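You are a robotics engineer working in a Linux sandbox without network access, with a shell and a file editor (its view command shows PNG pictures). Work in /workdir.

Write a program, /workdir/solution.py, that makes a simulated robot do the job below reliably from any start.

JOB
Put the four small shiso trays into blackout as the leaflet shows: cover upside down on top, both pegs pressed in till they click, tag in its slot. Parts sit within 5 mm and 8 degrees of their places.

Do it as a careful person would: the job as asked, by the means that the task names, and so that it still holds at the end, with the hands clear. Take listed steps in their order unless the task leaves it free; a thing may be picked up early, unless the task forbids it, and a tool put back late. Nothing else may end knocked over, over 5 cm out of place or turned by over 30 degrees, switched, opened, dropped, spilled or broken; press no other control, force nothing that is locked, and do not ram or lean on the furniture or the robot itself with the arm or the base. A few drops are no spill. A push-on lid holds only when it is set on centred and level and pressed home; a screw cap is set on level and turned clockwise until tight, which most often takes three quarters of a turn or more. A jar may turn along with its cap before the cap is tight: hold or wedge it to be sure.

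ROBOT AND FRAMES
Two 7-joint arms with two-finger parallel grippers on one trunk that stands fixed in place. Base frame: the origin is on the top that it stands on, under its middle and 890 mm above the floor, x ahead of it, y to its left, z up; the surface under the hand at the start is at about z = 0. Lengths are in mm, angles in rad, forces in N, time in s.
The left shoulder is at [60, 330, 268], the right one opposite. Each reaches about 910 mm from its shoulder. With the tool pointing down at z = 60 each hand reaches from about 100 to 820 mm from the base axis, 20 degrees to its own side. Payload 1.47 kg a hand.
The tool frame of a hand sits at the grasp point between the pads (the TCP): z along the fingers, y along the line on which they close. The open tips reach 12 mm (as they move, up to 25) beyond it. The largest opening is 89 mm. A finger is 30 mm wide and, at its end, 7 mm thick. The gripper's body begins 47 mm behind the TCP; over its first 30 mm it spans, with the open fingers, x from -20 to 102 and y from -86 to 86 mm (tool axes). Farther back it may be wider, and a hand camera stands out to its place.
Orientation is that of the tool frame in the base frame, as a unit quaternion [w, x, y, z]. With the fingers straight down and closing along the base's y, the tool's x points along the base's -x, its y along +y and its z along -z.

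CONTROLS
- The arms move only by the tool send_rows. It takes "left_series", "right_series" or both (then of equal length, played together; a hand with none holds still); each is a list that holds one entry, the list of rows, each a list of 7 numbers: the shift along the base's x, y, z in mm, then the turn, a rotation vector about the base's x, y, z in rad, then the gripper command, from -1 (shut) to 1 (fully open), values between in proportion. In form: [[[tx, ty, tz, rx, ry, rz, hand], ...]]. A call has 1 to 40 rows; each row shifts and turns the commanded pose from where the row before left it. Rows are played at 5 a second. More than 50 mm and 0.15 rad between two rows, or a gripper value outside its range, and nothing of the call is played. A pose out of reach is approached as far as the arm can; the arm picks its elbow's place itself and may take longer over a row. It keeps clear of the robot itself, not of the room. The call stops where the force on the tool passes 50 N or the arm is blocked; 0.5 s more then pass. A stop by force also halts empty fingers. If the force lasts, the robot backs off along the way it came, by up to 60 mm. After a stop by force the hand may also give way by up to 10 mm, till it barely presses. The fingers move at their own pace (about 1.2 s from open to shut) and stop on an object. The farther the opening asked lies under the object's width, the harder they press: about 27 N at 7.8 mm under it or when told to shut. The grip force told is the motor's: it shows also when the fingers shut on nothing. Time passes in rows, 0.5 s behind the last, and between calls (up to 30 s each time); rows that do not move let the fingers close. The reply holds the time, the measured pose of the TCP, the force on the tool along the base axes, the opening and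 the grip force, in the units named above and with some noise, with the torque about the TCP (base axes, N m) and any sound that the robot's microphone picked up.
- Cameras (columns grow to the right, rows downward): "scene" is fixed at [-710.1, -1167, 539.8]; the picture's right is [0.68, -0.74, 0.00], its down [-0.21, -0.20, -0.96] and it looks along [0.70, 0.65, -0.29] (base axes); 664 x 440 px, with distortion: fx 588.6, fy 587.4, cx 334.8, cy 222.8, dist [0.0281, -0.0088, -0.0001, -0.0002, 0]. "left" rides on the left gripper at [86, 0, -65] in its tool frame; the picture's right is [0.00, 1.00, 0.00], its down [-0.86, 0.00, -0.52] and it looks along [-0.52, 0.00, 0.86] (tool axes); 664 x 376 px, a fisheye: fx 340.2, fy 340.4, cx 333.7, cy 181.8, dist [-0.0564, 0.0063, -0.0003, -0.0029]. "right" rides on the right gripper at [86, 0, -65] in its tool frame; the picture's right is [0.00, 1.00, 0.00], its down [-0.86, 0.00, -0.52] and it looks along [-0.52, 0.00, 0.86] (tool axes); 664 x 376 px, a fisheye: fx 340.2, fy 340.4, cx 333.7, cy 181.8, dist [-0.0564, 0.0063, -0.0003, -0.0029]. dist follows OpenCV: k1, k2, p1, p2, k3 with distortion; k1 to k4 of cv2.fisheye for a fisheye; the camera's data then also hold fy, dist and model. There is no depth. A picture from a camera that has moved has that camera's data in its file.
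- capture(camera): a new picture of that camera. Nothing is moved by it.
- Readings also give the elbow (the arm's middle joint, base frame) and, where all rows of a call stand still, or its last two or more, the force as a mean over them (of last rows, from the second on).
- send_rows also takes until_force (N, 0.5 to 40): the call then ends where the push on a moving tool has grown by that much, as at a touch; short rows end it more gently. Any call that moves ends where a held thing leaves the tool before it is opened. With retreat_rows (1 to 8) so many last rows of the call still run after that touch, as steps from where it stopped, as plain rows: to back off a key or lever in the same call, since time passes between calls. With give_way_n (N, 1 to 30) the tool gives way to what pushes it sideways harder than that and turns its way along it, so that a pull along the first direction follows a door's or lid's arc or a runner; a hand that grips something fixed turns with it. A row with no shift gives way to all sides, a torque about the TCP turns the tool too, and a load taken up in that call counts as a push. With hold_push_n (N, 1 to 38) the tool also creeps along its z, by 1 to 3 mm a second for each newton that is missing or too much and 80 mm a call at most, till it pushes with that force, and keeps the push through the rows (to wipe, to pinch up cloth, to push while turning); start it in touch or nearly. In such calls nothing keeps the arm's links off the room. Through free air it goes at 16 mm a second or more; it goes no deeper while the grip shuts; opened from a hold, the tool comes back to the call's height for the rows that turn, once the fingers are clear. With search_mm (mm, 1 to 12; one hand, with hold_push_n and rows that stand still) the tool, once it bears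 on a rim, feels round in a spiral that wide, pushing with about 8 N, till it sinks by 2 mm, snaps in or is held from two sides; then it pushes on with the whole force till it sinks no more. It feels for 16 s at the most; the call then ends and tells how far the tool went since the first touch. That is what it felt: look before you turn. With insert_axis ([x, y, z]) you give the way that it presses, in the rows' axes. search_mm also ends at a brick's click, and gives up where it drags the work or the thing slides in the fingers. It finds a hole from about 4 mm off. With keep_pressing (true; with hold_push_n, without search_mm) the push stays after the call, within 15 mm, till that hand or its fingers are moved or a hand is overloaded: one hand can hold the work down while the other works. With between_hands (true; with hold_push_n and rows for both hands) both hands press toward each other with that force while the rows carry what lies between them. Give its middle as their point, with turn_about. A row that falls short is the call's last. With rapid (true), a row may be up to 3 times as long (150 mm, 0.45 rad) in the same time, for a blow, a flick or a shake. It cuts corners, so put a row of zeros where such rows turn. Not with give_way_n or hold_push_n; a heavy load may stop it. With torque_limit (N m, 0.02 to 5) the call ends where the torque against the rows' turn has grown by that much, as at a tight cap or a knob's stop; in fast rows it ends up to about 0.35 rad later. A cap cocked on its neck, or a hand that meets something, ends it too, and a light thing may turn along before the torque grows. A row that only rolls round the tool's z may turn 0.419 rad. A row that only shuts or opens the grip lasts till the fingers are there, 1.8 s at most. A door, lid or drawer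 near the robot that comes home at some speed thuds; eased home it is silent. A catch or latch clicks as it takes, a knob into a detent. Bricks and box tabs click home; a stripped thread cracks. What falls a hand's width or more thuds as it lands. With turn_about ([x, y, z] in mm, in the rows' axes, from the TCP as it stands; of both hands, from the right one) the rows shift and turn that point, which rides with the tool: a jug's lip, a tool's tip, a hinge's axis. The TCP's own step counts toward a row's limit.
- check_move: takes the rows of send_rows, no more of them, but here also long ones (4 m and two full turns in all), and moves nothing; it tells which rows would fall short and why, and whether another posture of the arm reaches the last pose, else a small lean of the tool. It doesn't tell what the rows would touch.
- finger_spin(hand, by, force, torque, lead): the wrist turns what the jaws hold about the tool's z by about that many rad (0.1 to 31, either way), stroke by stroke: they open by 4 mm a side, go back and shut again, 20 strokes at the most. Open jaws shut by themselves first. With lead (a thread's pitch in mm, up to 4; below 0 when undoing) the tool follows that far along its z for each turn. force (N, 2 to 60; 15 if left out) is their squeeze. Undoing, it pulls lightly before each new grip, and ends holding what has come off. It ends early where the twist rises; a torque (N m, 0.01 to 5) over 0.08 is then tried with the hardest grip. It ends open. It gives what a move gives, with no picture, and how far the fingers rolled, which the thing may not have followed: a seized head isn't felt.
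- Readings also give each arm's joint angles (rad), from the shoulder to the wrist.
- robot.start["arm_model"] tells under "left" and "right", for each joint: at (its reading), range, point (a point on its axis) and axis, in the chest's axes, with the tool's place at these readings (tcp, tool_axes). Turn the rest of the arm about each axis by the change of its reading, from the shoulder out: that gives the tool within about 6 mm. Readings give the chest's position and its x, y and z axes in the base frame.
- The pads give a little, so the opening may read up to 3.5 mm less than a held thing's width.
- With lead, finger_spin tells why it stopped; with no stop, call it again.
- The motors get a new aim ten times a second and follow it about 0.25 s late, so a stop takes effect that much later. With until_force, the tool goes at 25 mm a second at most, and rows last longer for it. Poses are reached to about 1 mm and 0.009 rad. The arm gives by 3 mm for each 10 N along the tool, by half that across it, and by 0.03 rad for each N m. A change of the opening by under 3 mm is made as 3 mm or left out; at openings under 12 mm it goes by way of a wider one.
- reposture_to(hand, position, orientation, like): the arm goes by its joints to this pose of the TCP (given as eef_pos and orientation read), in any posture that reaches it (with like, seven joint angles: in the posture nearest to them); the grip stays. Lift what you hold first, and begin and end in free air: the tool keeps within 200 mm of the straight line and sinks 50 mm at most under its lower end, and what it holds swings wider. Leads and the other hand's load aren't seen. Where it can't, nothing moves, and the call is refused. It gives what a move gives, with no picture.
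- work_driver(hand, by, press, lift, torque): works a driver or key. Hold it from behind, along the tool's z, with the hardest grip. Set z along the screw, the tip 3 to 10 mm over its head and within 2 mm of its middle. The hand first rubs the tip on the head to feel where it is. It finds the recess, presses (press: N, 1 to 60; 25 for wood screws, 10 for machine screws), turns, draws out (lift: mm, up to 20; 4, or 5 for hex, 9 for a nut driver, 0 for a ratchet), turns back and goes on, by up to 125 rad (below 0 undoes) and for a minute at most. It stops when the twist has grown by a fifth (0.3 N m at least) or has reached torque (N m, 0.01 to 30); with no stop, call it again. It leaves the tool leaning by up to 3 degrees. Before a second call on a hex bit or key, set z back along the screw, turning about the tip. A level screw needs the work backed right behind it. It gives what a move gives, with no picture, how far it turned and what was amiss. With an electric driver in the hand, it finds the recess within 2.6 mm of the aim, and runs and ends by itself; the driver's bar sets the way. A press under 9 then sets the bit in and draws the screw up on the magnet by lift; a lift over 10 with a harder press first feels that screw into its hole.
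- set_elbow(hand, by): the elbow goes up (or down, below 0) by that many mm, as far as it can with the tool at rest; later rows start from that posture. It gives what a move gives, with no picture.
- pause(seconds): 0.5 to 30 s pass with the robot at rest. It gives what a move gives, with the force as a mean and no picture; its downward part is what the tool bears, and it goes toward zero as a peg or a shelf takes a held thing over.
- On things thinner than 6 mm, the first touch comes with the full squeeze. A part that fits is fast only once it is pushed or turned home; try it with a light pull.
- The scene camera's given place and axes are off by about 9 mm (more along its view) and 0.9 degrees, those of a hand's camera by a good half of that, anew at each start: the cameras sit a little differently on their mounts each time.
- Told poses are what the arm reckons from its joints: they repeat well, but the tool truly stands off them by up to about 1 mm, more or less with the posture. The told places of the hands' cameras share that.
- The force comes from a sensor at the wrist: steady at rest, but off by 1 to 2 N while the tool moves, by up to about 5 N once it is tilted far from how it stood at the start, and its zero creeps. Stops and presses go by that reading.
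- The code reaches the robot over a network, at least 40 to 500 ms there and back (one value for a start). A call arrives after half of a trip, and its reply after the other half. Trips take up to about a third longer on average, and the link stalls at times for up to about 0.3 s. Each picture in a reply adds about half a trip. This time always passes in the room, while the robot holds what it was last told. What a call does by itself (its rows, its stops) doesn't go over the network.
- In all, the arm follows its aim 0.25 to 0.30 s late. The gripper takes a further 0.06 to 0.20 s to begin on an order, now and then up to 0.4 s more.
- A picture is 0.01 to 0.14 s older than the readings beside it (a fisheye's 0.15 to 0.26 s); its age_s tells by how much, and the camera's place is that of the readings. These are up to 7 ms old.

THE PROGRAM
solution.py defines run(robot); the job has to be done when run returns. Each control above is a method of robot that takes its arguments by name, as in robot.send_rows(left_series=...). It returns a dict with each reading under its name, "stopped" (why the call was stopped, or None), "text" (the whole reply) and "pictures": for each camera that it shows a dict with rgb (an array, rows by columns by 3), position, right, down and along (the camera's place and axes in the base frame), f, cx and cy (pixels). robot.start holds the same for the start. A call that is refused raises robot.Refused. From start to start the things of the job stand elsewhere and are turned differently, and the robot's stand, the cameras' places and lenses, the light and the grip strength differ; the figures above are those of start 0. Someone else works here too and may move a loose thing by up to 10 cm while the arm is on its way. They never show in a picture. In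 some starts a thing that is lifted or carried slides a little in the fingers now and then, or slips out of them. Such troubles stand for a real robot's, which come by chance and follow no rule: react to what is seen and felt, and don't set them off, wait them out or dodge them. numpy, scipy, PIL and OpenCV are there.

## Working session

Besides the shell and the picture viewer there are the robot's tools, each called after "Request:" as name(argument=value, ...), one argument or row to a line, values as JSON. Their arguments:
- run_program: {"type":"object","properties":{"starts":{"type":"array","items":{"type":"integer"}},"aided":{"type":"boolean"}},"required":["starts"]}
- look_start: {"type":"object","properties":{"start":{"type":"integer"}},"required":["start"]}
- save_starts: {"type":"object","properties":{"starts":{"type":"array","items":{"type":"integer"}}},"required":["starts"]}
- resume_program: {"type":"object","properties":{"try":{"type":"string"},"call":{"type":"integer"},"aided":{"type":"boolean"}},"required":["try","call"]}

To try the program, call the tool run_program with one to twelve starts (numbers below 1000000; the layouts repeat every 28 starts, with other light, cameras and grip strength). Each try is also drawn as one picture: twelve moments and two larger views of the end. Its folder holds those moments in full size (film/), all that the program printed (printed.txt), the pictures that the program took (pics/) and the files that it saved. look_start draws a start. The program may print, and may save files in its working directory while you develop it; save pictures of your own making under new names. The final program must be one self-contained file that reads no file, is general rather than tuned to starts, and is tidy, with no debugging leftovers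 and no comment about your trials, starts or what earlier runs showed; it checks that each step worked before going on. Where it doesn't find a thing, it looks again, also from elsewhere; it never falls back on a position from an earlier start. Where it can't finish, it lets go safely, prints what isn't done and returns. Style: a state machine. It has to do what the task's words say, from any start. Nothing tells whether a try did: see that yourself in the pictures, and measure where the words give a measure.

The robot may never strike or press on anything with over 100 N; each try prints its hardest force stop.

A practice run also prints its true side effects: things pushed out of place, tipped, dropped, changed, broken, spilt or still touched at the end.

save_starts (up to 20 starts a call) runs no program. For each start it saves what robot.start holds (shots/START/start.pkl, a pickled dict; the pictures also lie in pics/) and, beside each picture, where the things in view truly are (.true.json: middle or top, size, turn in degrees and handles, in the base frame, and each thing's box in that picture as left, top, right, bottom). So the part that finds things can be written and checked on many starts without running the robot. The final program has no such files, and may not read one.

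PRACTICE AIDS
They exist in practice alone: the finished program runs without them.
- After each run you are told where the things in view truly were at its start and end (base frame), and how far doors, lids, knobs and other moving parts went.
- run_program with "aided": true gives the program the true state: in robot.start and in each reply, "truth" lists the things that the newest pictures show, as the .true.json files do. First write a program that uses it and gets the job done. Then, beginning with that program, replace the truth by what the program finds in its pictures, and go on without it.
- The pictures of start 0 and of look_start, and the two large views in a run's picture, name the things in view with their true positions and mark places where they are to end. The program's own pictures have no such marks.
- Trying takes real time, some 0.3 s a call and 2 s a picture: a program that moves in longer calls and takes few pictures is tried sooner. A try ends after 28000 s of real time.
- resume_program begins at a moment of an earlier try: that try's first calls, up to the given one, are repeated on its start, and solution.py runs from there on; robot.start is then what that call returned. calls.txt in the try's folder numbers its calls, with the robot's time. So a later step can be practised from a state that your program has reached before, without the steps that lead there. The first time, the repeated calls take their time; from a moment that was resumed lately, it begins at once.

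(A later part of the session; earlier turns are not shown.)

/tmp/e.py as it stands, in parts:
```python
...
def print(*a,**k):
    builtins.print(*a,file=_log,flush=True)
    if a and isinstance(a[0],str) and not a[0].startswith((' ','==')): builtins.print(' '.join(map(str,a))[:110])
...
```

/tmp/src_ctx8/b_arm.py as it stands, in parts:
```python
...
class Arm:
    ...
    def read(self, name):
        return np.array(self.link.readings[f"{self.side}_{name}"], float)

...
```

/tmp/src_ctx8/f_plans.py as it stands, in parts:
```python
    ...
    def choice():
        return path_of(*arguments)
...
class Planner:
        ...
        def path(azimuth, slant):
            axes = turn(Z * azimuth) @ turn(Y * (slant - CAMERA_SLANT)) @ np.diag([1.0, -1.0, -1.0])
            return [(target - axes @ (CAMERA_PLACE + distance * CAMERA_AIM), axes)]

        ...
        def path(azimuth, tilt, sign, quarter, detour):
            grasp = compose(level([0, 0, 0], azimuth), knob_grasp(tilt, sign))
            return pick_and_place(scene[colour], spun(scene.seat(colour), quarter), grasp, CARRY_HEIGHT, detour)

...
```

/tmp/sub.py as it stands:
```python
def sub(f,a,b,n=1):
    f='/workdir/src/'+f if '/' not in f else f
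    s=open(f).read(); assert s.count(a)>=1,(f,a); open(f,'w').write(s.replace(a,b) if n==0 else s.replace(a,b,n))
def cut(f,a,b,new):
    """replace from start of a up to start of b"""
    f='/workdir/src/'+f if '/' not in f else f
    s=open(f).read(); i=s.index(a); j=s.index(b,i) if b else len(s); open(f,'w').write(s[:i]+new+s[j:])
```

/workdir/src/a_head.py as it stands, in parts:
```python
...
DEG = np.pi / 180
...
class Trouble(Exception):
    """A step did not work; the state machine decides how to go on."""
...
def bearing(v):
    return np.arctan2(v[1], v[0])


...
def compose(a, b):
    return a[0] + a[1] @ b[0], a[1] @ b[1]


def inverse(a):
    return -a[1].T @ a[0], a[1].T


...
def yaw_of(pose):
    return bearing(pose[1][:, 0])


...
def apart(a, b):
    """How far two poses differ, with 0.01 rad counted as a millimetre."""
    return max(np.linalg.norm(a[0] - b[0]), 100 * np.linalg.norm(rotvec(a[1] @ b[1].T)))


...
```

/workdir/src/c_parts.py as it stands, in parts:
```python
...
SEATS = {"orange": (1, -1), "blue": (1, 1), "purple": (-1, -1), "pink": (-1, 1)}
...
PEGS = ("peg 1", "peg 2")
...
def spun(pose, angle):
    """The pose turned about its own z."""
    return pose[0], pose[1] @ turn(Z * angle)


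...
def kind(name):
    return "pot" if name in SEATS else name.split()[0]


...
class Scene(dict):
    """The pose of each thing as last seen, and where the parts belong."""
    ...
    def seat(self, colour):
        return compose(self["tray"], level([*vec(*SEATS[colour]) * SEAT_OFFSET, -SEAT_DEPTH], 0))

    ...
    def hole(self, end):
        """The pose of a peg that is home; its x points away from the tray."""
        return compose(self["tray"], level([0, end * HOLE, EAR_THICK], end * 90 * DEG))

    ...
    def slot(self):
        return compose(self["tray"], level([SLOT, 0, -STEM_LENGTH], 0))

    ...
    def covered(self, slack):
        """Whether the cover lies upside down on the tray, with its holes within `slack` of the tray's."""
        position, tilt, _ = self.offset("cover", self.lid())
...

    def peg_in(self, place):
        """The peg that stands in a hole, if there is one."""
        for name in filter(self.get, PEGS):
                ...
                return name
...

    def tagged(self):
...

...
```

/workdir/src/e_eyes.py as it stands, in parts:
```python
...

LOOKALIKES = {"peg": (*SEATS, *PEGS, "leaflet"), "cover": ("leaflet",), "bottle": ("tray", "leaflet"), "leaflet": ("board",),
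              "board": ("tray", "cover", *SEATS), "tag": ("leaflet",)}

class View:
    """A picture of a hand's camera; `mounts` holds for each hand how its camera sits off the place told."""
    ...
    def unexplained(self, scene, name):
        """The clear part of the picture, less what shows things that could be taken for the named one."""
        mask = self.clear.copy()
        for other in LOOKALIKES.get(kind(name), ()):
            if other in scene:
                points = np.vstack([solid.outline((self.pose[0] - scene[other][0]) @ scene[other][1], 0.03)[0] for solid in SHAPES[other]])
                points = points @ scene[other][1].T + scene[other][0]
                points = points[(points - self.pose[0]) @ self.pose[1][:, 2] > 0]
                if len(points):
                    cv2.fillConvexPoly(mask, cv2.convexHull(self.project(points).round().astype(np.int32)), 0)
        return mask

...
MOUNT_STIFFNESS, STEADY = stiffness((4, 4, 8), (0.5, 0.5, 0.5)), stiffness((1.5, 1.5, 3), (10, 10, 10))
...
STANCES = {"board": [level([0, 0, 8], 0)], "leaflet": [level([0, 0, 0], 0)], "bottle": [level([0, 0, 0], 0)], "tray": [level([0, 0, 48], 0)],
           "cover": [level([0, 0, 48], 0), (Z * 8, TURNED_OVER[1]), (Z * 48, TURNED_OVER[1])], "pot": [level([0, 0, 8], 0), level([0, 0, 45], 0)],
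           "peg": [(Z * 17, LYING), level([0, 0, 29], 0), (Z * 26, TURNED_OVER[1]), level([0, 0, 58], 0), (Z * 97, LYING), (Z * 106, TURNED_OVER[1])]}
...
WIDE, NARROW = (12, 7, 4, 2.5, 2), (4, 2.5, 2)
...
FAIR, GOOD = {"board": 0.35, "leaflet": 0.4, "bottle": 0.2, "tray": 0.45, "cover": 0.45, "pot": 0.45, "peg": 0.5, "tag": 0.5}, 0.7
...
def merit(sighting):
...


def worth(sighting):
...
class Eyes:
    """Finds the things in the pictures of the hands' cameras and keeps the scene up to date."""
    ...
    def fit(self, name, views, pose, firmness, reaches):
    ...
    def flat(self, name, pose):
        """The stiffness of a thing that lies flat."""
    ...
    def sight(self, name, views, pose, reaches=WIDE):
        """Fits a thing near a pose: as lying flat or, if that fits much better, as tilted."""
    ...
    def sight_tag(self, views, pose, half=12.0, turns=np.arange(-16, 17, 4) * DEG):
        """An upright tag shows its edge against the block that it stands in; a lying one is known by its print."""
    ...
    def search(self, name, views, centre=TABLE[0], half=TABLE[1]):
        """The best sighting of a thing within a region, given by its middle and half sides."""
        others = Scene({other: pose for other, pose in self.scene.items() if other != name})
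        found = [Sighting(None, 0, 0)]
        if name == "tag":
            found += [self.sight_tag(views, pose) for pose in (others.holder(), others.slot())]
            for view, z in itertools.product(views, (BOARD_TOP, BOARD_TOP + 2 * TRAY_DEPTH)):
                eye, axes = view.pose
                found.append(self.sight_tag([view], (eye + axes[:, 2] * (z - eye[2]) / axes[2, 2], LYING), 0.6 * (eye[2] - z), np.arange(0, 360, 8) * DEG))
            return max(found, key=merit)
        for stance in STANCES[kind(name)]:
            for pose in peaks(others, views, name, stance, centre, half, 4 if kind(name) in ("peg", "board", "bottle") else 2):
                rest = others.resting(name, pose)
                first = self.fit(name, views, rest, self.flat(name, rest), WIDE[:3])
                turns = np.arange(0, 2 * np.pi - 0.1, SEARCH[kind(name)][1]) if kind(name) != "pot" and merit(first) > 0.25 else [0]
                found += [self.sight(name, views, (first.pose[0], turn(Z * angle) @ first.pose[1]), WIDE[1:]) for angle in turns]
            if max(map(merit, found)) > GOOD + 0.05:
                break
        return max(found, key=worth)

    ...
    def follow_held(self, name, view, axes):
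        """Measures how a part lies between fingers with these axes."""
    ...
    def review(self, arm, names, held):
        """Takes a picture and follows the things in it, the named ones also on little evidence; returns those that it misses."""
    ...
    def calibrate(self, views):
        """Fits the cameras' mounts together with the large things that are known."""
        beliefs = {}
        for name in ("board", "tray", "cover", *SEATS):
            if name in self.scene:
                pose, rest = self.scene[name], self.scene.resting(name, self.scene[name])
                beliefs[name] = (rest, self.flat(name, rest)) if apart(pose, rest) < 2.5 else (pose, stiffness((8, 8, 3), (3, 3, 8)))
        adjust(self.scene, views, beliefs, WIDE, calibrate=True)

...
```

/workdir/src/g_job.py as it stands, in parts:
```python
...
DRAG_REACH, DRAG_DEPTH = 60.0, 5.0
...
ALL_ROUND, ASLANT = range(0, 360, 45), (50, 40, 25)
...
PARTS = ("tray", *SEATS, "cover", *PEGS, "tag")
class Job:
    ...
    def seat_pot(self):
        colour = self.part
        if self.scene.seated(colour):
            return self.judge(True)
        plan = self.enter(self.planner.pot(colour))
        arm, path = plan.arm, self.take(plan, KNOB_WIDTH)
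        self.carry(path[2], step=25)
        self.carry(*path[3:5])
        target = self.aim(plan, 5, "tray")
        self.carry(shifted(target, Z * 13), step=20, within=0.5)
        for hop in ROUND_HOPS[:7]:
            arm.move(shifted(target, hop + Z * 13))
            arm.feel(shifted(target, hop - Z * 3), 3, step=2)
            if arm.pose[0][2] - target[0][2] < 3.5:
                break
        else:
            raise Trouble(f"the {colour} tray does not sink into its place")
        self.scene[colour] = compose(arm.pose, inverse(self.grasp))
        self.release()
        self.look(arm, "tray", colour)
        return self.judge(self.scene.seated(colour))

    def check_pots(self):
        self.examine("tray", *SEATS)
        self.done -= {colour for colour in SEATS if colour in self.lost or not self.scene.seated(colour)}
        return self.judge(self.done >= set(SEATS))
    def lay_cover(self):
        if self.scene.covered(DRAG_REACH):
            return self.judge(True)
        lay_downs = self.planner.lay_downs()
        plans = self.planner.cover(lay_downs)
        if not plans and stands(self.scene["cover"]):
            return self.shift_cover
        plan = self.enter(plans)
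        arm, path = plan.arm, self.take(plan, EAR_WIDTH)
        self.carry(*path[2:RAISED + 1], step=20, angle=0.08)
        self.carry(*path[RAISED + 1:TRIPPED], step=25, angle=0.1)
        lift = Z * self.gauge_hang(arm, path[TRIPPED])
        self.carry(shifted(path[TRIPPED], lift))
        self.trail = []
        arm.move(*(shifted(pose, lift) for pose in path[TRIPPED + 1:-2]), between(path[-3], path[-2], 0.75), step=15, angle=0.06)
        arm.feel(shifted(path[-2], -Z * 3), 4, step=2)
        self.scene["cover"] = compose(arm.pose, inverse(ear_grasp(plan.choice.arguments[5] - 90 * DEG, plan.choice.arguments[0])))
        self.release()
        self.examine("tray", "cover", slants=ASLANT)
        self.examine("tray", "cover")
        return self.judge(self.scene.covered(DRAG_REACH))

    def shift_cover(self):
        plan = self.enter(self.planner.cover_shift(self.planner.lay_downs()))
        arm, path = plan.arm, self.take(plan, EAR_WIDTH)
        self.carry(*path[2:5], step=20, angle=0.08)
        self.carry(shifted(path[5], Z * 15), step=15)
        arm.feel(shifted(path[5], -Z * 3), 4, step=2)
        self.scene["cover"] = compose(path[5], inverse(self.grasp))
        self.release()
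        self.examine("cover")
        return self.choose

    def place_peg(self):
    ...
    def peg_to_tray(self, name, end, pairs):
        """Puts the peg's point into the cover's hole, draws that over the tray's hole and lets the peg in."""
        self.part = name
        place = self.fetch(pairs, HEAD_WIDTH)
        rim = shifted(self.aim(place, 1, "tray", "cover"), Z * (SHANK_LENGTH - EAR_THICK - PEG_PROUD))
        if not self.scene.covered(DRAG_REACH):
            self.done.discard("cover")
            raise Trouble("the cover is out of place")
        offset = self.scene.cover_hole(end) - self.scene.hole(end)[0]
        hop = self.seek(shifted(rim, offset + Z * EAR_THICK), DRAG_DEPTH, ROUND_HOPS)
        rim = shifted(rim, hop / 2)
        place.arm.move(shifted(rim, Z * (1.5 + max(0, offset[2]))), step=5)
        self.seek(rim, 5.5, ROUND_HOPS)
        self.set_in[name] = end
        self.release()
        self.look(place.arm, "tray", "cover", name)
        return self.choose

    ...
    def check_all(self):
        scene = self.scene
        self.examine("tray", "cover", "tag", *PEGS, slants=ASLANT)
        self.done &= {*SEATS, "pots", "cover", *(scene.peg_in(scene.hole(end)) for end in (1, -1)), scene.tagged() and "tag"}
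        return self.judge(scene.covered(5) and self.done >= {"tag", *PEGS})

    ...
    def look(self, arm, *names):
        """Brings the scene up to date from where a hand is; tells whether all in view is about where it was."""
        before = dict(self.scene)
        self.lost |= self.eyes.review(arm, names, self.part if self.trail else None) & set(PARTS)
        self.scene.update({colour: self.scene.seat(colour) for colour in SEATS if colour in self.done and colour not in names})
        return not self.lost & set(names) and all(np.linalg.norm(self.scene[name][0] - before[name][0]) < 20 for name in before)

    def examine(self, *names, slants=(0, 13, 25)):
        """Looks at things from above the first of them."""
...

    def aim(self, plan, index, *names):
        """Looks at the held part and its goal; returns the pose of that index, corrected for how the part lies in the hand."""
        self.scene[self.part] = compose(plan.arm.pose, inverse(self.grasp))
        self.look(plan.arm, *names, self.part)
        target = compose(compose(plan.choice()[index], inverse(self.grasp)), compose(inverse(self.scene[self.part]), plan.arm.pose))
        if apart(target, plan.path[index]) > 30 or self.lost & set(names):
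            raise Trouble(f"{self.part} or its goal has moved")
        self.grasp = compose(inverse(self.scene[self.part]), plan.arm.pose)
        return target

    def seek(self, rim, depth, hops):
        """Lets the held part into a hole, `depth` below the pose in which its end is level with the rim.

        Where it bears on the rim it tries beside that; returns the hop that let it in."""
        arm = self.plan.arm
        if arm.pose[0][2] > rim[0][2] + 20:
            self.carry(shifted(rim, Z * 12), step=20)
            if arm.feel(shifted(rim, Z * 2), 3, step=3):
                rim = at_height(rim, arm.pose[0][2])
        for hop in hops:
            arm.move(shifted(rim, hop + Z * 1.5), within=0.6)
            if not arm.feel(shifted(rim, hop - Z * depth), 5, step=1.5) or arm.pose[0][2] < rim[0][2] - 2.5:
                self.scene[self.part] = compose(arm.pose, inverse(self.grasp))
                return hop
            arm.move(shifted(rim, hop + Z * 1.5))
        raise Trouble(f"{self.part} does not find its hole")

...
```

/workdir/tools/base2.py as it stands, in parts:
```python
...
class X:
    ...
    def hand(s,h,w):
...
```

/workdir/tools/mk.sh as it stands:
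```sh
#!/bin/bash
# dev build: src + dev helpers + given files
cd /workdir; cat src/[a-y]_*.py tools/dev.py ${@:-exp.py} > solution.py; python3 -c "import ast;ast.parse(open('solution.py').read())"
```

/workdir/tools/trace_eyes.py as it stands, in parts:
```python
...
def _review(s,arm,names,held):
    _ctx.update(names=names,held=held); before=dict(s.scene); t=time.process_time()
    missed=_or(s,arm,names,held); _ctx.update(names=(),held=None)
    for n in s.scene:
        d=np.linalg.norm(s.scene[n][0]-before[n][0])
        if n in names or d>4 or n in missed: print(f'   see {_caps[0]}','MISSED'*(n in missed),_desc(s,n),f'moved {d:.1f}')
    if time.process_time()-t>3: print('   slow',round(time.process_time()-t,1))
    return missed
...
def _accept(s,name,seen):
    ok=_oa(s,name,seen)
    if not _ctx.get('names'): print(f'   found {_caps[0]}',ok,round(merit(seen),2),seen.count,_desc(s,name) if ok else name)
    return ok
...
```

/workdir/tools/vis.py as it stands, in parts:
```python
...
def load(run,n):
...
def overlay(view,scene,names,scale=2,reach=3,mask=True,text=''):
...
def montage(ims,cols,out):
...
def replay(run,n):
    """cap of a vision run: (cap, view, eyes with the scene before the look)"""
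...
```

View /workdir/view/m.png

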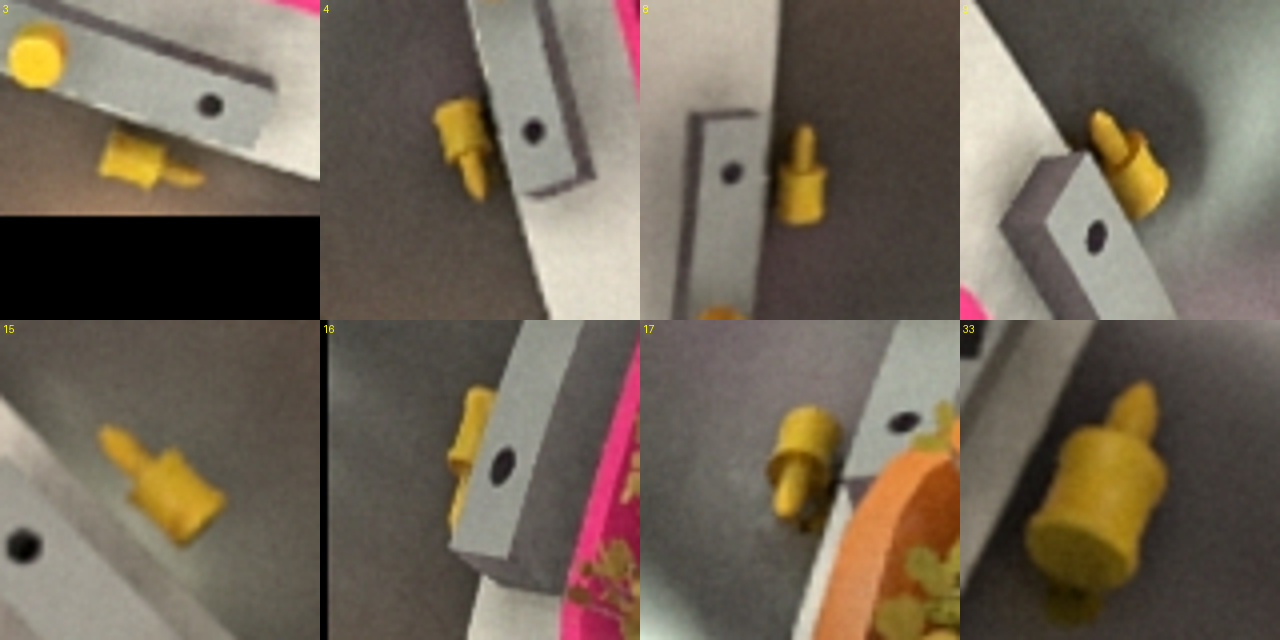

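```bash
cd /workdir && grep -E "see 3[2-6]" runs/037_start2/log.txt | cut -c1-150; cat > /tmp/z1.py <<'E'
exec(open('/workdir/tools/vis.py').read())
ims=[]
for n in (33,36):
    c,v,e,arm=replay('037_start2',n)
    for name in ('tray','cover','peg 2'):
        pose=e.scene[name]; s=e.fit(name,[v],pose,e.flat(name,pose)+STEADY,NARROW); print(n,name,round(merit(s),2),s.count,s.pose[0]-pose[0])
        e.scene[name]=s.pose
    ims.append(overlay(v,e.scene,['tray','cover','peg 2','peg 1'],scale=1.2,text=str(n)))
montage(ims,2,'/workdir/view/m.png')
E
python3 /tmp/z1.py
```

```text
   see 32  cover [345.5, -121.9, 48.2] yaw -176 tilt 179 ERR [0.5, -0.2, 0.2] ttilt 180 moved 13.1
   see 33  peg 1 [185.5, 173.5, 29.0] yaw -2 tilt 0 ERR [0.5, -0.5, -0.0] ttilt 0 moved 1.2
   see 33  peg 2 [184.8, 174.8, 31.3] yaw 2 tilt 2 ERR [-0.2, 0.8, 2.3] ttilt 0 moved 69.4
   see 34  peg 1 [185.5, 173.5, 29.0] yaw -2 tilt 0 ERR [0.5, -0.5, -0.0] ttilt 0 moved 0.0
   see 35  tray [334.0, -123.2, 48.0] yaw 179 tilt 0 ERR [-0.0, -0.0, -0.0] ttilt 0 moved 0.7
   see 35  cover [345.1, -121.8, 48.0] yaw -176 tilt 180 ERR [0.1, 0.2, 0.0] ttilt 180 moved 0.6
   see 35  peg 1 [331.9, -256.4, 128.6] yaw -1 tilt 1 ERR [-0.1, 0.6, 1.6] ttilt 1 moved 1.6
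   see 36 MISSED tray [334.0, -123.2, 48.0] yaw 179 tilt 0 ERR [-0.0, -0.0, -0.0] ttilt 0 moved 0.0
   see 36  cover [334.0, -124.0, 48.0] yaw -1 tilt 180 ERR [0.0, -1.0, 0.0] ttilt 180 moved 11.3
   see 36  peg 1 [331.6, -256.9, 63.2] yaw -1 tilt 0 ERR [0.6, 1.1, 2.2] ttilt 2 moved 1.3
33 tray 0.0 0 [0. 0. 0.]
33 cover 0.53 13 [-0.02  0.26 -0.  ]
33 peg 2 0.59 60 [0.15 0.07 0.  ]
36 tray 0.01 43 [ 0.01 -0.   -0.  ]
36 cover 0.09 139 [-0.84  0.21  0.  ]
36 peg 2 0.0 0 [0. 0. 0.]
```

View /workdir/view/m.png

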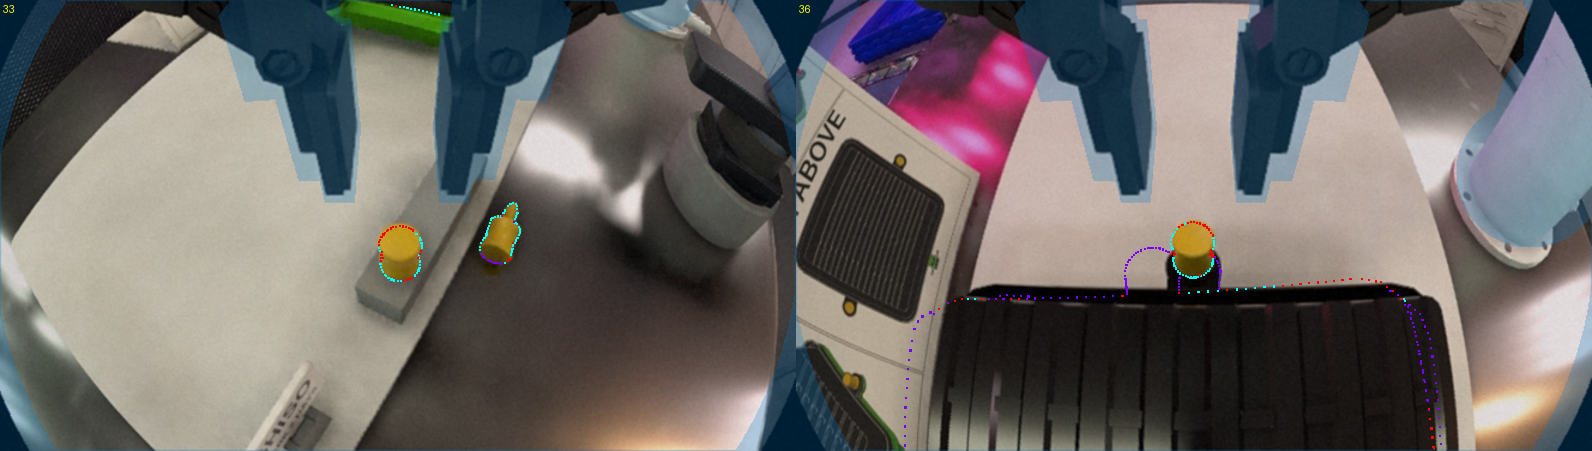

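```bash
cd /workdir && cat > /tmp/e2.py <<'E'
exec(open('/tmp/sub.py').read())
sub('e_eyes.py','''"board": ("tray", "cover", *SEATS), "tag": ("leaflet",)}''','''"board": ("tray", "cover", *SEATS)}''')
sub('e_eyes.py','''"cover": ("leaflet",), "bottle"''','''"bottle"''')
sub('e_eyes.py','''LOOKALIKES.get(kind(name), ()):''','''LOOKALIKES.get(kind(name), ("leaflet",)):''')
sub('e_eyes.py','''        for stance in STANCES[kind(name)]:
            for pose''','''        if name in self.scene:
            found.append(self.sight(name, views, self.scene[name]))
        for stance in STANCES[kind(name)]:
            for pose''')
sub('e_eyes.py','''            if max(map(merit, found)) > GOOD + 0.05:
                break''','''            twins = [pose[0] for other, pose in others.items() if kind(other) == kind(name) == "peg"]
            found = [seen for seen in found if not seen.pose or all(np.linalg.norm(seen.pose[0] - twin) > 14 for twin in twins)]
            if merit(max(found, key=worth)) > GOOD + 0.05:
                break''')
sub('g_job.py','''        self.lost |= self.eyes.review(arm, names, self.part if self.trail else None) & set(PARTS)
''','''        missed = self.eyes.review(arm, names, self.part if self.trail else None)
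        self.lost |= (missed & set(PARTS)) - ({"tray", *SEATS} if self.scene.covered(DRAG_REACH) else set())
''')
sub('g_job.py','"tray", "cover", name)','"cover", "tray", name)',0)
sub('g_job.py','''self.aim(place, 1, "tray", "cover")''','''self.aim(place, 1, "cover", "tray")''')
sub('g_job.py','''        self.examine("tray", "cover", slants=ASLANT)
        self.examine("tray", "cover")''','''        self.examine("cover")
        self.examine("cover", "tray", slants=ASLANT)
        self.examine("cover", "tray")''')
sub('g_job.py','''        self.done &= {*SEATS, "pots", "cover", *(scene.peg_in(scene.hole(end)) for end in (1, -1)), scene.tagged() and "tag"}
''','''        in_place = {scene.peg_in(scene.hole(1)), scene.peg_in(scene.hole(-1)), scene.tagged() and "tag"} - self.lost
        self.done -= {*PEGS, "tag"} - in_place
''')
sub('g_job.py','''            if arm.pose[0][2] - target[0][2] < 3.5:
                break
        else:
            raise Trouble(f"the {colour} tray does not sink into its place")
        self.scene[colour] = compose(arm.pose, inverse(self.grasp))
''','''            self.scene[colour] = compose(arm.pose, inverse(self.grasp))
            if arm.pose[0][2] - target[0][2] > 2.5:
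                self.watch(arm)
            if self.scene[colour][0][2] - self.scene.seat(colour)[0][2] < 3:
                break
        else:
            raise Trouble(f"the {colour} tray does not sink into its place")
''')
cut('g_job.py','    def aim(self, plan','    def seek(','''    def watch(self, arm, *names):
        """Looks at how the held part lies in the hand, and at the named things."""
        self.scene[self.part] = compose(arm.pose, inverse(self.grasp))
        self.look(arm, *names)
        self.grasp = compose(inverse(self.scene[self.part]), arm.pose)

    def aim(self, plan, index, *names):
        """Looks at the held part and its goal; returns the pose of that index, corrected for how the part lies in the hand."""
        planned = self.grasp
        self.watch(plan.arm, *names)
        target = compose(compose(plan.choice()[index], inverse(planned)), self.grasp)
        if apart(target, plan.path[index]) > 30 or self.lost & set(names):
            raise Trouble(f"{self.part} or its goal has moved")
        return target

''')
sub('/workdir/tools/trace_eyes.py','if n in names or d>4','if n in names or n==held or d>4')
sub('/workdir/tools/trace_eyes.py',"if not _ctx.get('names'): print","if not _ctx.get('in'): print")
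sub('/workdir/tools/trace_eyes.py',"_ctx.update(names=names,held=held);","_ctx.update(names=names,held=held); _ctx['in']=1;")
sub('/workdir/tools/trace_eyes.py',"_ctx.update(names=(),held=None)","_ctx.update(names=(),held=None); _ctx['in']=0")
E
python3 /tmp/e2.py; grep -n "def look" -A8 src/g_job.py; tools/mk.sh tools/trace.py tools/trace_eyes.py
```

```text
312:    def look(self, arm, *names):
313-        """Brings the scene up to date from where a hand is; tells whether all in view is about where it was."""
314-        before = dict(self.scene)
315-        missed = self.eyes.review(arm, names, self.part if self.trail else None)
316-        self.lost |= (missed & set(PARTS)) - ({"tray", *SEATS} if self.scene.covered(DRAG_REACH) else set())
317-        self.scene.update({colour: self.scene.seat(colour) for colour in SEATS if colour in self.done and colour not in names})
318-        return not self.lost & set(names) and all(np.linalg.norm(self.scene[name][0] - before[name][0]) < 20 for name in before)
319-
320-    def examine(self, *names, slants=(0, 13, 25)):
```

Request:
run_program(
  starts=[28,30,31,32,33,34],
  aided=true,
)

```text
start 28: the program ran to its end; ended at 763 s after 497 calls; force stops 0; side effects: none; picture: runs/038_start28/film.png
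truly, at the start (base frame, mm): square watering tray middle [326.0, -191.0, 28.0], turned -90.0 degrees; small shiso tray middle [280.0, 184.0, 40.0], turned -91.0 degrees; small shiso tray middle [418.0, 44.0, 40.0], turned 0.0 degrees; small shiso tray middle [280.0, 44.0, 40.0], turned 91.0 degrees; small shiso tray middle [479.0, 182.0, 40.0], turned 108.0 degrees; square cover tray middle [295.0, -588.0, 28.0], turned -157.0 degrees; crop tag middle [182.0, 189.0, 37.0], turned -90.0 degrees; rim peg middle [185.0, -7.0, 17.0], turned 174.0 degrees; rim peg middle [209.0, 110.0, 17.0], turned -83.0 degrees; misting bottle trigger middle [269.0, 358.0, 184.0], turned to -0.0 degrees (shut 0.0, open 20.0); blackout leaflet middle [595.0, -203.0, 133.0], turned -91.0 degrees; tray work board middle [319.0, -211.0, 17.0], turned -90.0 degrees; misting bottle middle [239.0, 363.0, 114.0], turned 170.0 degrees
truly, at the end (base frame, mm): square watering tray middle [327.0, -190.0, 28.0], turned -91.0 degrees; square cover tray middle [335.0, -190.0, 68.0], turned 89.0 degrees; crop tag middle [204.0, -188.0, 51.0], turned 89.0 degrees; rim peg middle [334.0, -324.0, 55.0], turned -116.0 degrees; rim peg middle [337.0, -57.0, 54.0], turned 64.0 degrees
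truly, parts that move: misting bottle trigger turns from 0 (shut) to 20 (open) degrees: -0 at the start, -0 to -0 on the way, -0 at the end
place_peg: the cover is out of place
lay_cover: the way has to be planned anew
The blackout set is complete.

start 30: the program ran to its end; ended at 704 s after 409 calls; force stops 0; side effects: none; picture: runs/038_start30/film.png
truly, at the start (base frame, mm): square watering tray middle [325.0, -123.0, 28.0], turned -91.0 degrees; small shiso tray middle [342.0, 289.0, 40.0], turned 4.0 degrees; small shiso tray middle [420.0, 111.0, 40.0], turned -1.0 degrees; small shiso tray middle [282.0, 113.0, 40.0], turned 90.0 degrees; small shiso tray middle [501.0, 285.0, 38.0], turned 14.0 degrees; square cover tray middle [369.0, -530.0, 28.0], turned -180.0 degrees; crop tag middle [186.0, 259.0, 37.0], turned -91.0 degrees; rim peg middle [185.0, 174.0, 29.0], turned -91.0 degrees; rim peg middle [148.0, 121.0, 9.0], turned -179.0 degrees; misting bottle trigger middle [269.0, 408.0, 184.0], turned to -0.0 degrees (shut 0.0, open 20.0); misting bottle middle [239.0, 413.0, 114.0], turned 170.0 degrees; blackout leaflet middle [595.0, -150.0, 133.0], turned -90.0 degrees; tray work board middle [318.0, -143.0, 17.0], turned -91.0 degrees
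truly, at the end (base frame, mm): square watering tray middle [326.0, -122.0, 28.0], turned -91.0 degrees; small shiso tray middle [392.0, -69.0, 46.0], turned -2.0 degrees; small shiso tray middle [282.0, -67.0, 46.0], turned -1.0 degrees; small shiso tray middle [389.0, -179.0, 46.0], turned 89.0 degrees; small shiso tray middle [280.0, -176.0, 46.0], turned -1.0 degrees; square cover tray middle [335.0, -122.0, 68.0], turned -91.0 degrees; crop tag middle [204.0, -120.0, 51.0], turned 89.0 degrees; rim peg middle [332.0, -256.0, 54.0], turned -156.0 degrees; rim peg middle [338.0, 11.0, 54.0], turned 62.0 degrees; misting bottle trigger middle [269.0, 408.0, 184.0], turned to -0.0 degrees (shut 0.0, open 20.0); misting bottle middle [239.0, 413.0, 114.0], turned 170.0 degrees
truly, parts that move: misting bottle trigger turns from 0 (shut) to 20 (open) degrees: -0 at the start, -0 to -0 on the way, -0 at the end
The blackout set is complete.

start 31: the program ran to its end; ended at 673 s after 408 calls; force stops 0; side effects: none; picture: runs/038_start31/film.png
truly, at the start (base frame, mm): square watering tray middle [331.0, -180.0, 28.0], turned -90.0 degrees; small shiso tray middle [285.0, 215.0, 40.0], turned -76.0 degrees; small shiso tray middle [423.0, 55.0, 40.0], turned 0.0 degrees; small shiso tray middle [285.0, 55.0, 40.0], turned 91.0 degrees; small shiso tray middle [463.0, 320.0, 32.0], turned -106.0 degrees; square cover tray middle [276.0, -580.0, 28.0], turned 89.0 degrees; crop tag middle [187.0, 200.0, 37.0], turned -90.0 degrees; rim peg middle [187.0, 115.0, 29.0], turned -90.0 degrees; rim peg middle [187.0, 55.0, 29.0], turned -90.0 degrees; misting bottle trigger middle [269.0, 358.0, 184.0], turned to -0.0 degrees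 (shut 0.0, open 20.0); misting bottle middle [239.0, 363.0, 114.0], turned 170.0 degrees; blackout leaflet middle [600.0, -198.0, 133.0], turned -89.0 degrees; tray work board middle [325.0, -200.0, 17.0], turned -90.0 degrees
truly, at the end (base frame, mm): square watering tray middle [332.0, -179.0, 28.0], turned -90.0 degrees; square cover tray middle [340.0, -178.0, 68.0], turned -90.0 degrees; crop tag middle [209.0, -179.0, 51.0], turned 90.0 degrees; rim peg middle [341.0, -313.0, 54.0], turned 92.0 degrees; rim peg middle [340.0, -45.0, 54.0], turned -174.0 degrees
truly, parts that move: misting bottle trigger turns from 0 (shut) to 20 (open) degrees: -0 at the start, -0 to -0 on the way, -0 at the end
lay_cover: the way has to be planned anew
The blackout set is complete.

start 32: the program ran to its end; ended at 813 s after 472 calls; force stops 0; side effects: none; picture: runs/038_start32/film.png
truly, at the start (base frame, mm): square watering tray middle [318.0, -75.0, 28.0], turned 8.0 degrees; small shiso tray middle [350.0, 305.0, 40.0], turned 71.0 degrees; small shiso tray middle [423.0, 155.0, 40.0], turned 0.0 degrees; small shiso tray middle [285.0, 155.0, 40.0], turned 91.0 degrees; small shiso tray middle [503.0, 331.0, 37.0], turned -6.0 degrees; square cover tray middle [307.0, -485.0, 28.0], turned -161.0 degrees; crop tag middle [187.0, 300.0, 37.0], turned -90.0 degrees; rim peg middle [187.0, 215.0, 29.0], turned -90.0 degrees; rim peg middle [187.0, 117.0, 17.0], turned -106.0 degrees; misting bottle trigger middle [269.0, 458.0, 184.0], turned to -0.0 degrees (shut 0.0, open 20.0); misting bottle middle [239.0, 463.0, 114.0], turned 170.0 degrees; blackout leaflet middle [595.0, -100.0, 133.0], turned -90.0 degrees; tray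 work board middle [325.0, -100.0, 17.0], turned -90.0 degrees
truly, at the end (base frame, mm): square watering tray middle [319.0, -74.0, 28.0], turned 8.0 degrees; square cover tray middle [318.0, -65.0, 68.0], turned -172.0 degrees; crop tag middle [337.0, -196.0, 51.0], turned 8.0 degrees; rim peg middle [185.0, -85.0, 54.0], turned -172.0 degrees; rim peg middle [450.0, -46.0, 54.0], turned 40.0 degrees; tray work board middle [325.0, -100.0, 17.0], turned -90.0 degrees
truly, parts that move: misting bottle trigger turns from 0 (shut) to 20 (open) degrees: -0 at the start, -0 to -0 on the way, -0 at the end
insert_tag: no clear way for tag
insert_tag: no clear way for tag
insert_tag: no clear way for tag
insert_tag: no clear way for tag
insert_tag: no clear way for tag
insert_tag: no clear way for tag
insert_tag: no clear way for tag
insert_tag: no clear way for tag
Not done: tag

start 33: the program ran to its end; ended at 833 s after 558 calls; force stops 0; side effects: none; picture: runs/038_start33/film.png
truly, at the start (base frame, mm): square watering tray middle [324.0, -210.0, 28.0], turned 86.0 degrees; small shiso tray middle [285.0, 195.0, 40.0], turned -91.0 degrees; small shiso tray middle [471.0, 101.0, 40.0], turned 161.0 degrees; small shiso tray middle [295.0, 38.0, 40.0], turned -176.0 degrees; small shiso tray middle [579.0, 274.0, 32.0], turned 165.0 degrees; square cover tray middle [313.0, -570.0, 28.0], turned 92.0 degrees; crop tag middle [187.0, 200.0, 37.0], turned -90.0 degrees; rim peg middle [187.0, 115.0, 29.0], turned -90.0 degrees; rim peg middle [208.0, 53.0, 17.0], turned 169.0 degrees; misting bottle trigger middle [269.0, 358.0, 184.0], turned to -0.0 degrees (shut 0.0, open 20.0); blackout leaflet middle [602.0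, -206.0, 133.0], turned -89.0 degrees; tray work board middle [325.0, -200.0, 17.0], turned -90.0 degrees; misting bottle middle [239.0, 363.0, 114.0], turned 170.0 degrees
truly, at the end (base frame, mm): square watering tray middle [324.0, -209.0, 28.0], turned 86.0 degrees; square cover tray middle [316.0, -208.0, 68.0], turned -94.0 degrees; crop tag middle [447.0, -216.0, 51.0], turned -94.0 degrees; rim peg middle [306.0, -342.0, 54.0], turned -101.0 degrees; rim peg middle [324.0, -74.0, 54.0], turned 54.0 degrees
truly, parts that move: misting bottle trigger turns from 0 (shut) to 20 (open) degrees: -0 at the start, -0 to -0 on the way, -0 at the end
seat_pot: the orange tray does not sink into its place
seat_pot: stopped in row 6 (right hand): the held thing left the tool; the commanded pose is now the measured 
seat_pot: the blue tray does not sink into its place
seat_pot: stopped in row 5 (left hand): the held thing left the tool; the commanded pose is now the measured o
The blackout set is complete.

start 34: the program ran to its end; ended at 816 s after 522 calls; force stops 0; side effects: none; picture: runs/038_start34/film.png
truly, at the start (base frame, mm): square watering tray middle [291.0, -102.0, 28.0], turned -165.0 degrees; small shiso tray middle [285.0, 295.0, 40.0], turned -91.0 degrees; small shiso tray middle [467.0, 177.0, 40.0], turned 1.0 degrees; small shiso tray middle [285.0, 155.0, 40.0], turned 91.0 degrees; small shiso tray middle [472.0, 336.0, 40.0], turned 60.0 degrees; square cover tray middle [320.0, -503.0, 28.0], turned -150.0 degrees; crop tag middle [187.0, 300.0, 37.0], turned -90.0 degrees; rim peg middle [187.0, 215.0, 29.0], turned -90.0 degrees; rim peg middle [178.0, 115.0, 17.0], turned 158.0 degrees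; misting bottle trigger middle [269.0, 458.0, 184.0], turned to -0.0 degrees (shut 0.0, open 20.0); misting bottle middle [239.0, 463.0, 114.0], turned 170.0 degrees; blackout leaflet middle [595.0, -100.0, 133.0], turned -90.0 degrees; tray work board middle [325.0, -100.0, 17.0], turned -90.0 degrees
truly, at the end (base frame, mm): square watering tray middle [289.0, -103.0, 28.0], turned -166.0 degrees; square cover tray middle [291.0, -111.0, 68.0], turned 14.0 degrees; crop tag middle [260.0, 16.0, 51.0], turned 14.0 degrees; rim peg middle [162.0, -144.0, 54.0], turned 91.0 degrees; rim peg middle [421.0, -79.0, 54.0], turned 77.0 degrees; misting bottle middle [239.0, 463.0, 114.0], turned 170.0 degrees
truly, parts that move: misting bottle trigger turns from 0 (shut) to 20 (open) degrees: -0 at the start, -0 to -0 on the way, -0 at the end
The blackout set is complete.
```

```bash
cd /workdir && cat > tools/lg.sh <<'E'
#!/bin/bash
# lg.sh run pattern before after
grep -v GLIDE /workdir/runs/$1/log.txt | sed "s/\['stopped in row/[/; s/send_rows//" | cut -c1-${5:-150} | grep -m1 -B${3:-8} -A${4:-8} -E "$2"
E
chmod +x tools/lg.sh; tools/lg.sh 038_start28 "out of place" 12 14 | grep -v plan; echo; tools/lg.sh 038_start32 "no clear way" 14 6; echo;  tools/lg.sh 038_start33 "does not sink" 24 8
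```

```text
   see 33  cover [346.5, -190.0, 48.2] yaw -86 tilt 179 ERR [0.4, 1.1, 0.2] ttilt 180 moved 9.6
   see 33  peg 1 [267.9, -386.9, 17.0] yaw -5 tilt 90 ERR [-0.1, 1.1, -0.0] ttilt 90 moved 1.5
== place_peg peg 1 409.4
== peg_to_tray peg 1 409.4
   see 34  peg 1 [268.3, -387.4, 17.0] yaw -5 tilt 90 ERR [0.3, 0.6, -0.0] ttilt 90 moved 0.7
       right 5 428.7 [288.4, -387.3, 37.8] F [0.1, 0.0, 0.4] w 26.1 []
   see 35  tray [334.8, -190.5, 48.0] yaw 180 tilt 0 ERR [-0.2, 0.6, -0.0] ttilt 0 moved 0.1
   see 35  cover [346.2, -190.6, 46.5] yaw -85 tilt 179 ERR [0.0, 0.0, -1.6] ttilt 180 moved 2.0
   see 35  leaflet [507.7, -203.6, 0.0] yaw -1 tilt 0 moved 7.8
   see 35  peg 1 [333.9, -54.7, 126.5] yaw 110 tilt 1 ERR [-0.1, 0.3, -0.5] ttilt 1 moved 0.6
place_peg: the cover is out of place
== recover peg 1 443.7
       right 4 458.0 [288.8, -387.5, 37.9] F [-0.3, 0.4, 4.1] w 17.5 []
   see 36  cover [345.9, -182.5, 47.7] yaw -86 tilt 178 ERR [-0.6, 8.8, -0.3] ttilt 180 moved 8.2
   see 36  peg 1 [268.3, -386.6, 17.2] yaw 170 tilt 90 ERR [-0.7, 1.4, 0.2] ttilt 90 moved 0.7
== lay_cover cover 469.2
   see 37  cover [346.7, -190.1, 48.0] yaw 5 tilt 180 ERR [0.7, 0.9, 0.0] ttilt 180 moved 7.7
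   see 37  leaflet [502.6, -197.7, 0.0] yaw -1 tilt 0 moved 7.8
== lay_cover cover 495.7
== place_peg peg 1 495.7
== peg_to_tray peg 1 495.7

   see 43  tag [338.0, -195.4, 90.5] yaw 98 tilt 1 ERR [-0.9, -0.2, 0.5] ttilt 1 moved 0.0
== seek tag 687.5 [ 343.39 -194.94  114.33]
       right 3 691.9 [343.7, -194.9, 116.3] F [0.2, 0.3, 0.1] w 2.8 []
       right 5 699.0 [342.6, -194.9, 92.4] F [-0.4, 0.1, 1.1] w 2.8 [ 17 (right hand): TOUCH']
   see 44  tray [318.5, -66.0, 48.0] yaw -82 tilt 0 ERR [0.8, -0.9, 0.0] ttilt 0 moved 0.3
   see 44  tag [336.9, -195.7, 25.5] yaw -82 tilt 0 ERR [-0.1, 0.3, -0.5] ttilt 0 moved 0.0
== check_all all 703.9
   plan right 0.1 tilt 25 args [0.0, 0.87]
   see 45  tray [317.3, -65.5, 48.0] yaw -82 tilt 0 ERR [-0.4, -0.4, 0.0] ttilt 0 moved 1.3
   see 45  cover [316.9, -65.1, 48.0] yaw -82 tilt 180 ERR [-1.1, -0.1, 0.0] ttilt 180 moved 2.7
   see 45  tag [286.6, -94.3, 89.5] yaw 0 tilt 90 ERR [-54.3, 126.4, 38.5] ttilt 0 moved 130.1
   see 45  peg 1 [452.6, -46.5, 58.6] yaw 4 tilt 1 ERR [2.6, -0.5, 4.6] ttilt 1 moved 2.5
   see 45  peg 2 [182.6, -87.5, 58.3] yaw -173 tilt 2 ERR [-2.4, -2.5, 4.3] ttilt 0 moved 0.0
== insert_tag tag 713.3
insert_tag: no clear way for tag
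== recover tag 713.3
   plan left 0.3 tilt 25 args [4.71, 0.0]
   see 46  tag [286.6, -94.3, 89.5] yaw 0 tilt 90 ERR [-54.3, 126.4, 38.5] ttilt 0 moved 0.0
== insert_tag tag 737.6
insert_tag: no clear way for tag
== recover tag 737.6

   plan right 0.1 tilt 13 args [2.09, 0.21]
   plan right 0.5 tilt 13 args [5.5, 0.21]
   found 14 True 0.86 319 peg 1 [207.6, 52.8, 17.0] yaw 75 tilt 90 ERR [-0.4, -0.2, 0.0] ttilt 90
   found 14 True 0.8 225 peg 2 [186.7, 115.5, 29.1] yaw 6 tilt 0 ERR [-0.3, 0.5, 0.1] ttilt 0
== seat_pot orange 156.3
   plan right 0.6 tilt 0 args [1.05, 0.0, 1.0, 1.57, 0.0]
   see 15  orange [471.4, 100.7, 8.0] yaw 71 tilt 0 ERR [0.4, -0.3, -0.5] ttilt 0 moved 0.5
       right 5 177.1 [471.2, 100.1, 79.9] F [0.1, 0.1, -0.1] w 44.0 []
   see 16  tray [314.6, -209.4, 48.0] yaw -4 tilt 0 ERR [-0.4, -0.0, -0.0] ttilt 0 moved 0.9
   see 16  orange [365.3, -270.2, 104.3] yaw 86 tilt 2 ERR [1.3, -0.3, 5.8] ttilt 6 moved 5.4
       right 3 191.3 [366.6, -266.8, 92.7] F [-0.2, -0.3, -1.4] w 17.6 [ 4 (right hand): TOUCH']
   see 17  orange [366.5, -268.4, 23.2] yaw 87 tilt 1 ERR [1.2, -0.0, 5.7] ttilt 4 moved 1.0
       right 3 195.7 [368.8, -266.7, 92.0] F [-0.2, -0.2, -0.2] w 17.6 [ 4 (right hand): TOUCH']
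   see 18  orange [367.5, -267.1, 23.0] yaw 87 tilt 2 ERR [0.6, -1.5, 5.5] ttilt 4 moved 1.8
       right 3 200.0 [367.4, -264.9, 91.6] F [-0.3, -0.3, -1.4] w 17.6 [ 4 (right hand): TOUCH']
   see 19  orange [367.4, -265.8, 21.9] yaw 86 tilt 1 ERR [1.0, -0.3, 4.4] ttilt 3 moved 1.6
       right 3 204.0 [365.5, -264.4, 91.4] F [-0.3, -0.4, -0.4] w 17.6 [ 4 (right hand): TOUCH']
   see 20  orange [366.0, -265.7, 21.5] yaw 86 tilt 1 ERR [1.5, -0.3, 5.0] ttilt 3 moved 1.3
       right 3 208.0 [363.5, -267.2, 90.9] F [-0.1, -0.3, -1.3] w 17.6 [ 4 (right hand): TOUCH']
   see 21  orange [365.1, -268.6, 20.4] yaw 87 tilt 2 ERR [1.1, 0.0, 3.9] ttilt 3 moved 1.1
       right 3 212.2 [365.1, -268.6, 90.2] F [0.0, -0.2, 0.1] w 17.6 [ 5 (right hand): TOUCH']
   see 22  orange [366.4, -269.8, 19.6] yaw 87 tilt 2 ERR [1.4, -0.4, 4.1] ttilt 3 moved 0.4
       right 3 216.7 [367.7, -268.8, 90.5] F [-0.5, 0.0, 0.1] w 17.6 [ 5 (right hand): TOUCH']
   see 23  orange [368.7, -269.8, 19.5] yaw 86 tilt 2 ERR [0.9, -0.6, 4.0] ttilt 3 moved 0.4
seat_pot: the orange tray does not sink into its place
== recover orange 217.8
       right 4 231.4 [471.9, 100.1, 85.0] F [0.0, -0.4, -0.2] w 17.6 [ 20 (right hand): TOUCH']
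   plan right 0.2 tilt 25 args [0.0, 0.0]
   see 24  orange [468.7, 98.9, 8.0] yaw 69 tilt 0 ERR [-0.3, 0.9, -0.5] ttilt 0 moved 7.4
== seat_pot orange 240.3
   plan right 0.4 tilt 0 args [1.57, 0.0, 1.0, 1.57, 0.0]
   see 25  orange [469.0, 98.1, 8.0] yaw 69 tilt 0 ERR [-0.0, 0.1, -0.5] ttilt 0 moved 0.9
       right 5 253.7 [469.2, 98.0, 81.0] F [-0.2, -0.3, -0.1] w 44.3 []
```

```bash
cd /workdir && grep -E "see 3[0-3] .*cover" runs/038_start28/log.txt | cut -c1-140; cat > /tmp/z1.py <<'E'
exec(open('/workdir/tools/vis.py').read())
ims=[]
for n in (30,31,32):
    c,v,e,arm=replay('038_start28',n); print(n,c['names'])
    if 'cover' not in c['names']: continue
    pose=e.scene['cover']; s=e.search('cover',[v],pose[0][:2],(130,130))
    for q in range(4):
        t=e.sight('cover',[v],spun(s.pose,q*90*DEG)); print('  ',round(yaw_of(t.pose)/DEG),round(merit(t),2),t.count,round(worth(t)),t.pose[0])
    e.scene['cover']=s.pose; ims.append(overlay(v,e.scene,['cover'],scale=1,text=str(n)))
c,v,e,arm=replay('038_start32',45); s=e.search('tag',[v]); print('false',merit(s),s.pose[0],merit(e.sight_tag([v],e.scene.slot()))); ims.append(overlay(v,e.scene,['tag'],scale=1,text='32:45'))
c,v,e,arm=replay('038_start33',16); e.follow_held('orange',v,arm.pose[1]); ims.append(overlay(v,e.scene,['orange'],scale=1,text='33:16'))
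montage(ims,2,'/workdir/view/m.png')
for run in('036_start7','036_start9'):
    sc,m=pickle.load(open(f'/tmp/found_{run}.pkl','rb'))
    for f in sorted(glob.glob(f'/workdir/runs/{run}/cap_*.pkl'))[43:52]:
        n=int(f[-7:-4]); c,p,arm=load(run,n); v=View(p,arm,m); e=Eyes(arm.link,Scene(c['prior'])); e.mounts=m
        t=[t for t in c['truth'] if 'crop tag' in t['name']]; t0=time.time(); s=e.search('tag',[v])
        print(run,n,round(merit(s),2),(s.pose[0]+s.pose[1][:,2]*25).round(1),round(bearing(s.pose[1][:,2])/DEG),t and (t[0]['centre'],t[0]['yaw'],t[0]['tilt']),round(np.linalg.norm(v.pose[0]-s.pose[0])),round(time.time()-t0,1))
E
python3 /tmp/z1.py
```

```text
   see 30  cover [345.6, -189.4, 48.0] yaw -175 tilt 180 ERR [-0.4, 1.6, 0.0] ttilt 180 moved 0.6
   see 31  cover [344.8, -189.7, 48.0] yaw -175 tilt 180 ERR [-1.2, 1.3, 0.0] ttilt 180 moved 0.9
   see 32  cover [337.5, -187.7, 50.5] yaw -87 tilt 180 ERR [-8.4, 3.4, 2.5] ttilt 180 moved 8.0
   see 33  cover [346.5, -190.0, 48.2] yaw -86 tilt 179 ERR [0.4, 1.1, 0.2] ttilt 180 moved 9.6
30 ('cover', 'tray')
   5 0.72 252 135 [ 345.62 -189.4    48.  ]
   -85 0.6 247 93 [ 345.81 -189.4    48.  ]
   -175 0.71 255 133 [ 345.64 -189.41   48.  ]
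   95 0.61 249 94 [ 345.88 -189.45   48.  ]
31 ('cover', 'tray')
   -175 0.88 223 179 [ 344.75 -189.71   48.  ]
   94 0.69 221 110 [ 344.53 -189.73   48.  ]
   5 0.88 223 178 [ 344.77 -189.71   48.  ]
   -86 0.69 221 109 [ 344.48 -189.72   48.  ]
32 ('peg 1',)
false 0.5365453958511353 [286.86 -94.24  89.5 ] 0.006379980741809146
036_start7 44 1.0 [181.7 497.4  37. ] 0 ([185.0, 498.0, 37.0], -91.0, 0) 229 0.3
036_start7 45 0.24 [181.7 497.4  37. ] 0 ([301.0, 298.0, 10.0], -150.0, 90) 331 0.7
036_start7 46 0.45 [403.9 357.6   9.5] 120 ([301.0, 298.0, 10.0], -150.0, 90) 259 0.1
036_start7 47 0.53 [238.9 187.   50.1] 0 ([301.0, 298.0, 10.0], -150.0, 90) 310 0.6
036_start7 48 0.07 [423.4 301.6   9.5] 157 ([301.0, 298.0, 10.0], -150.0, 90) 187 0.2
036_start7 49 0.52 [238.9 187.   50.1] 0 ([301.0, 298.0, 10.0], -150.0, 90) 309 0.7
036_start7 50 0.05 [397.2 334.5   9.5] 134 ([301.0, 298.0, 10.0], -150.0, 90) 171 0.2
036_start7 51 0.11 [421.  396.    9.5] 153 ([301.0, 298.0, 10.0], -150.0, 90) 344 0.7
036_start7 52 0.1 [392.9 341.3   9.5] 146 ([301.0, 298.0, 10.0], -150.0, 90) 170 0.2
036_start9 44 0.44 [274.2  44.9   9.5] 178 ([187.0, 200.0, 37.0], -90.0, 0) 202 0.3
036_start9 45 0.51 [ 351.2 -466.9    9.5] -176 ([187.0, 200.0, 37.0], -90.0, 0) 560 0.1
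036_start9 46 0.52 [ 386.  -476.9    9.5] -2 ([187.0, 200.0, 37.0], -90.0, 0) 570 0.1
036_start9 47 4.68 [186.7 200.   37. ] 0 ([187.0, 200.0, 37.0], -90.0, 0) 432 0.3
036_start9 48 1.0 [186.7 200.   37. ] 0 ([187.0, 200.0, 37.0], -90.0, 0) 211 0.3
036_start9 49 0.07 [427.   11.    9.5] 98 ([296.0, -152.0, 90.0], -107.0, 90) 466 0.8
036_start9 50 0.18 [142.8 341.3   1.5] 74 ([296.0, -152.0, 90.0], -107.0, 90) 249 0.3
036_start9 51 0.09 [239.9 386.    1.5] -118 ([296.0, -152.0, 90.0], -107.0, 90) 407 0.8
036_start9 52 0.27 [186.7 200.   37. ] 0 ([296.0, -152.0, 90.0], -107.0, 90) 231 0.4
```

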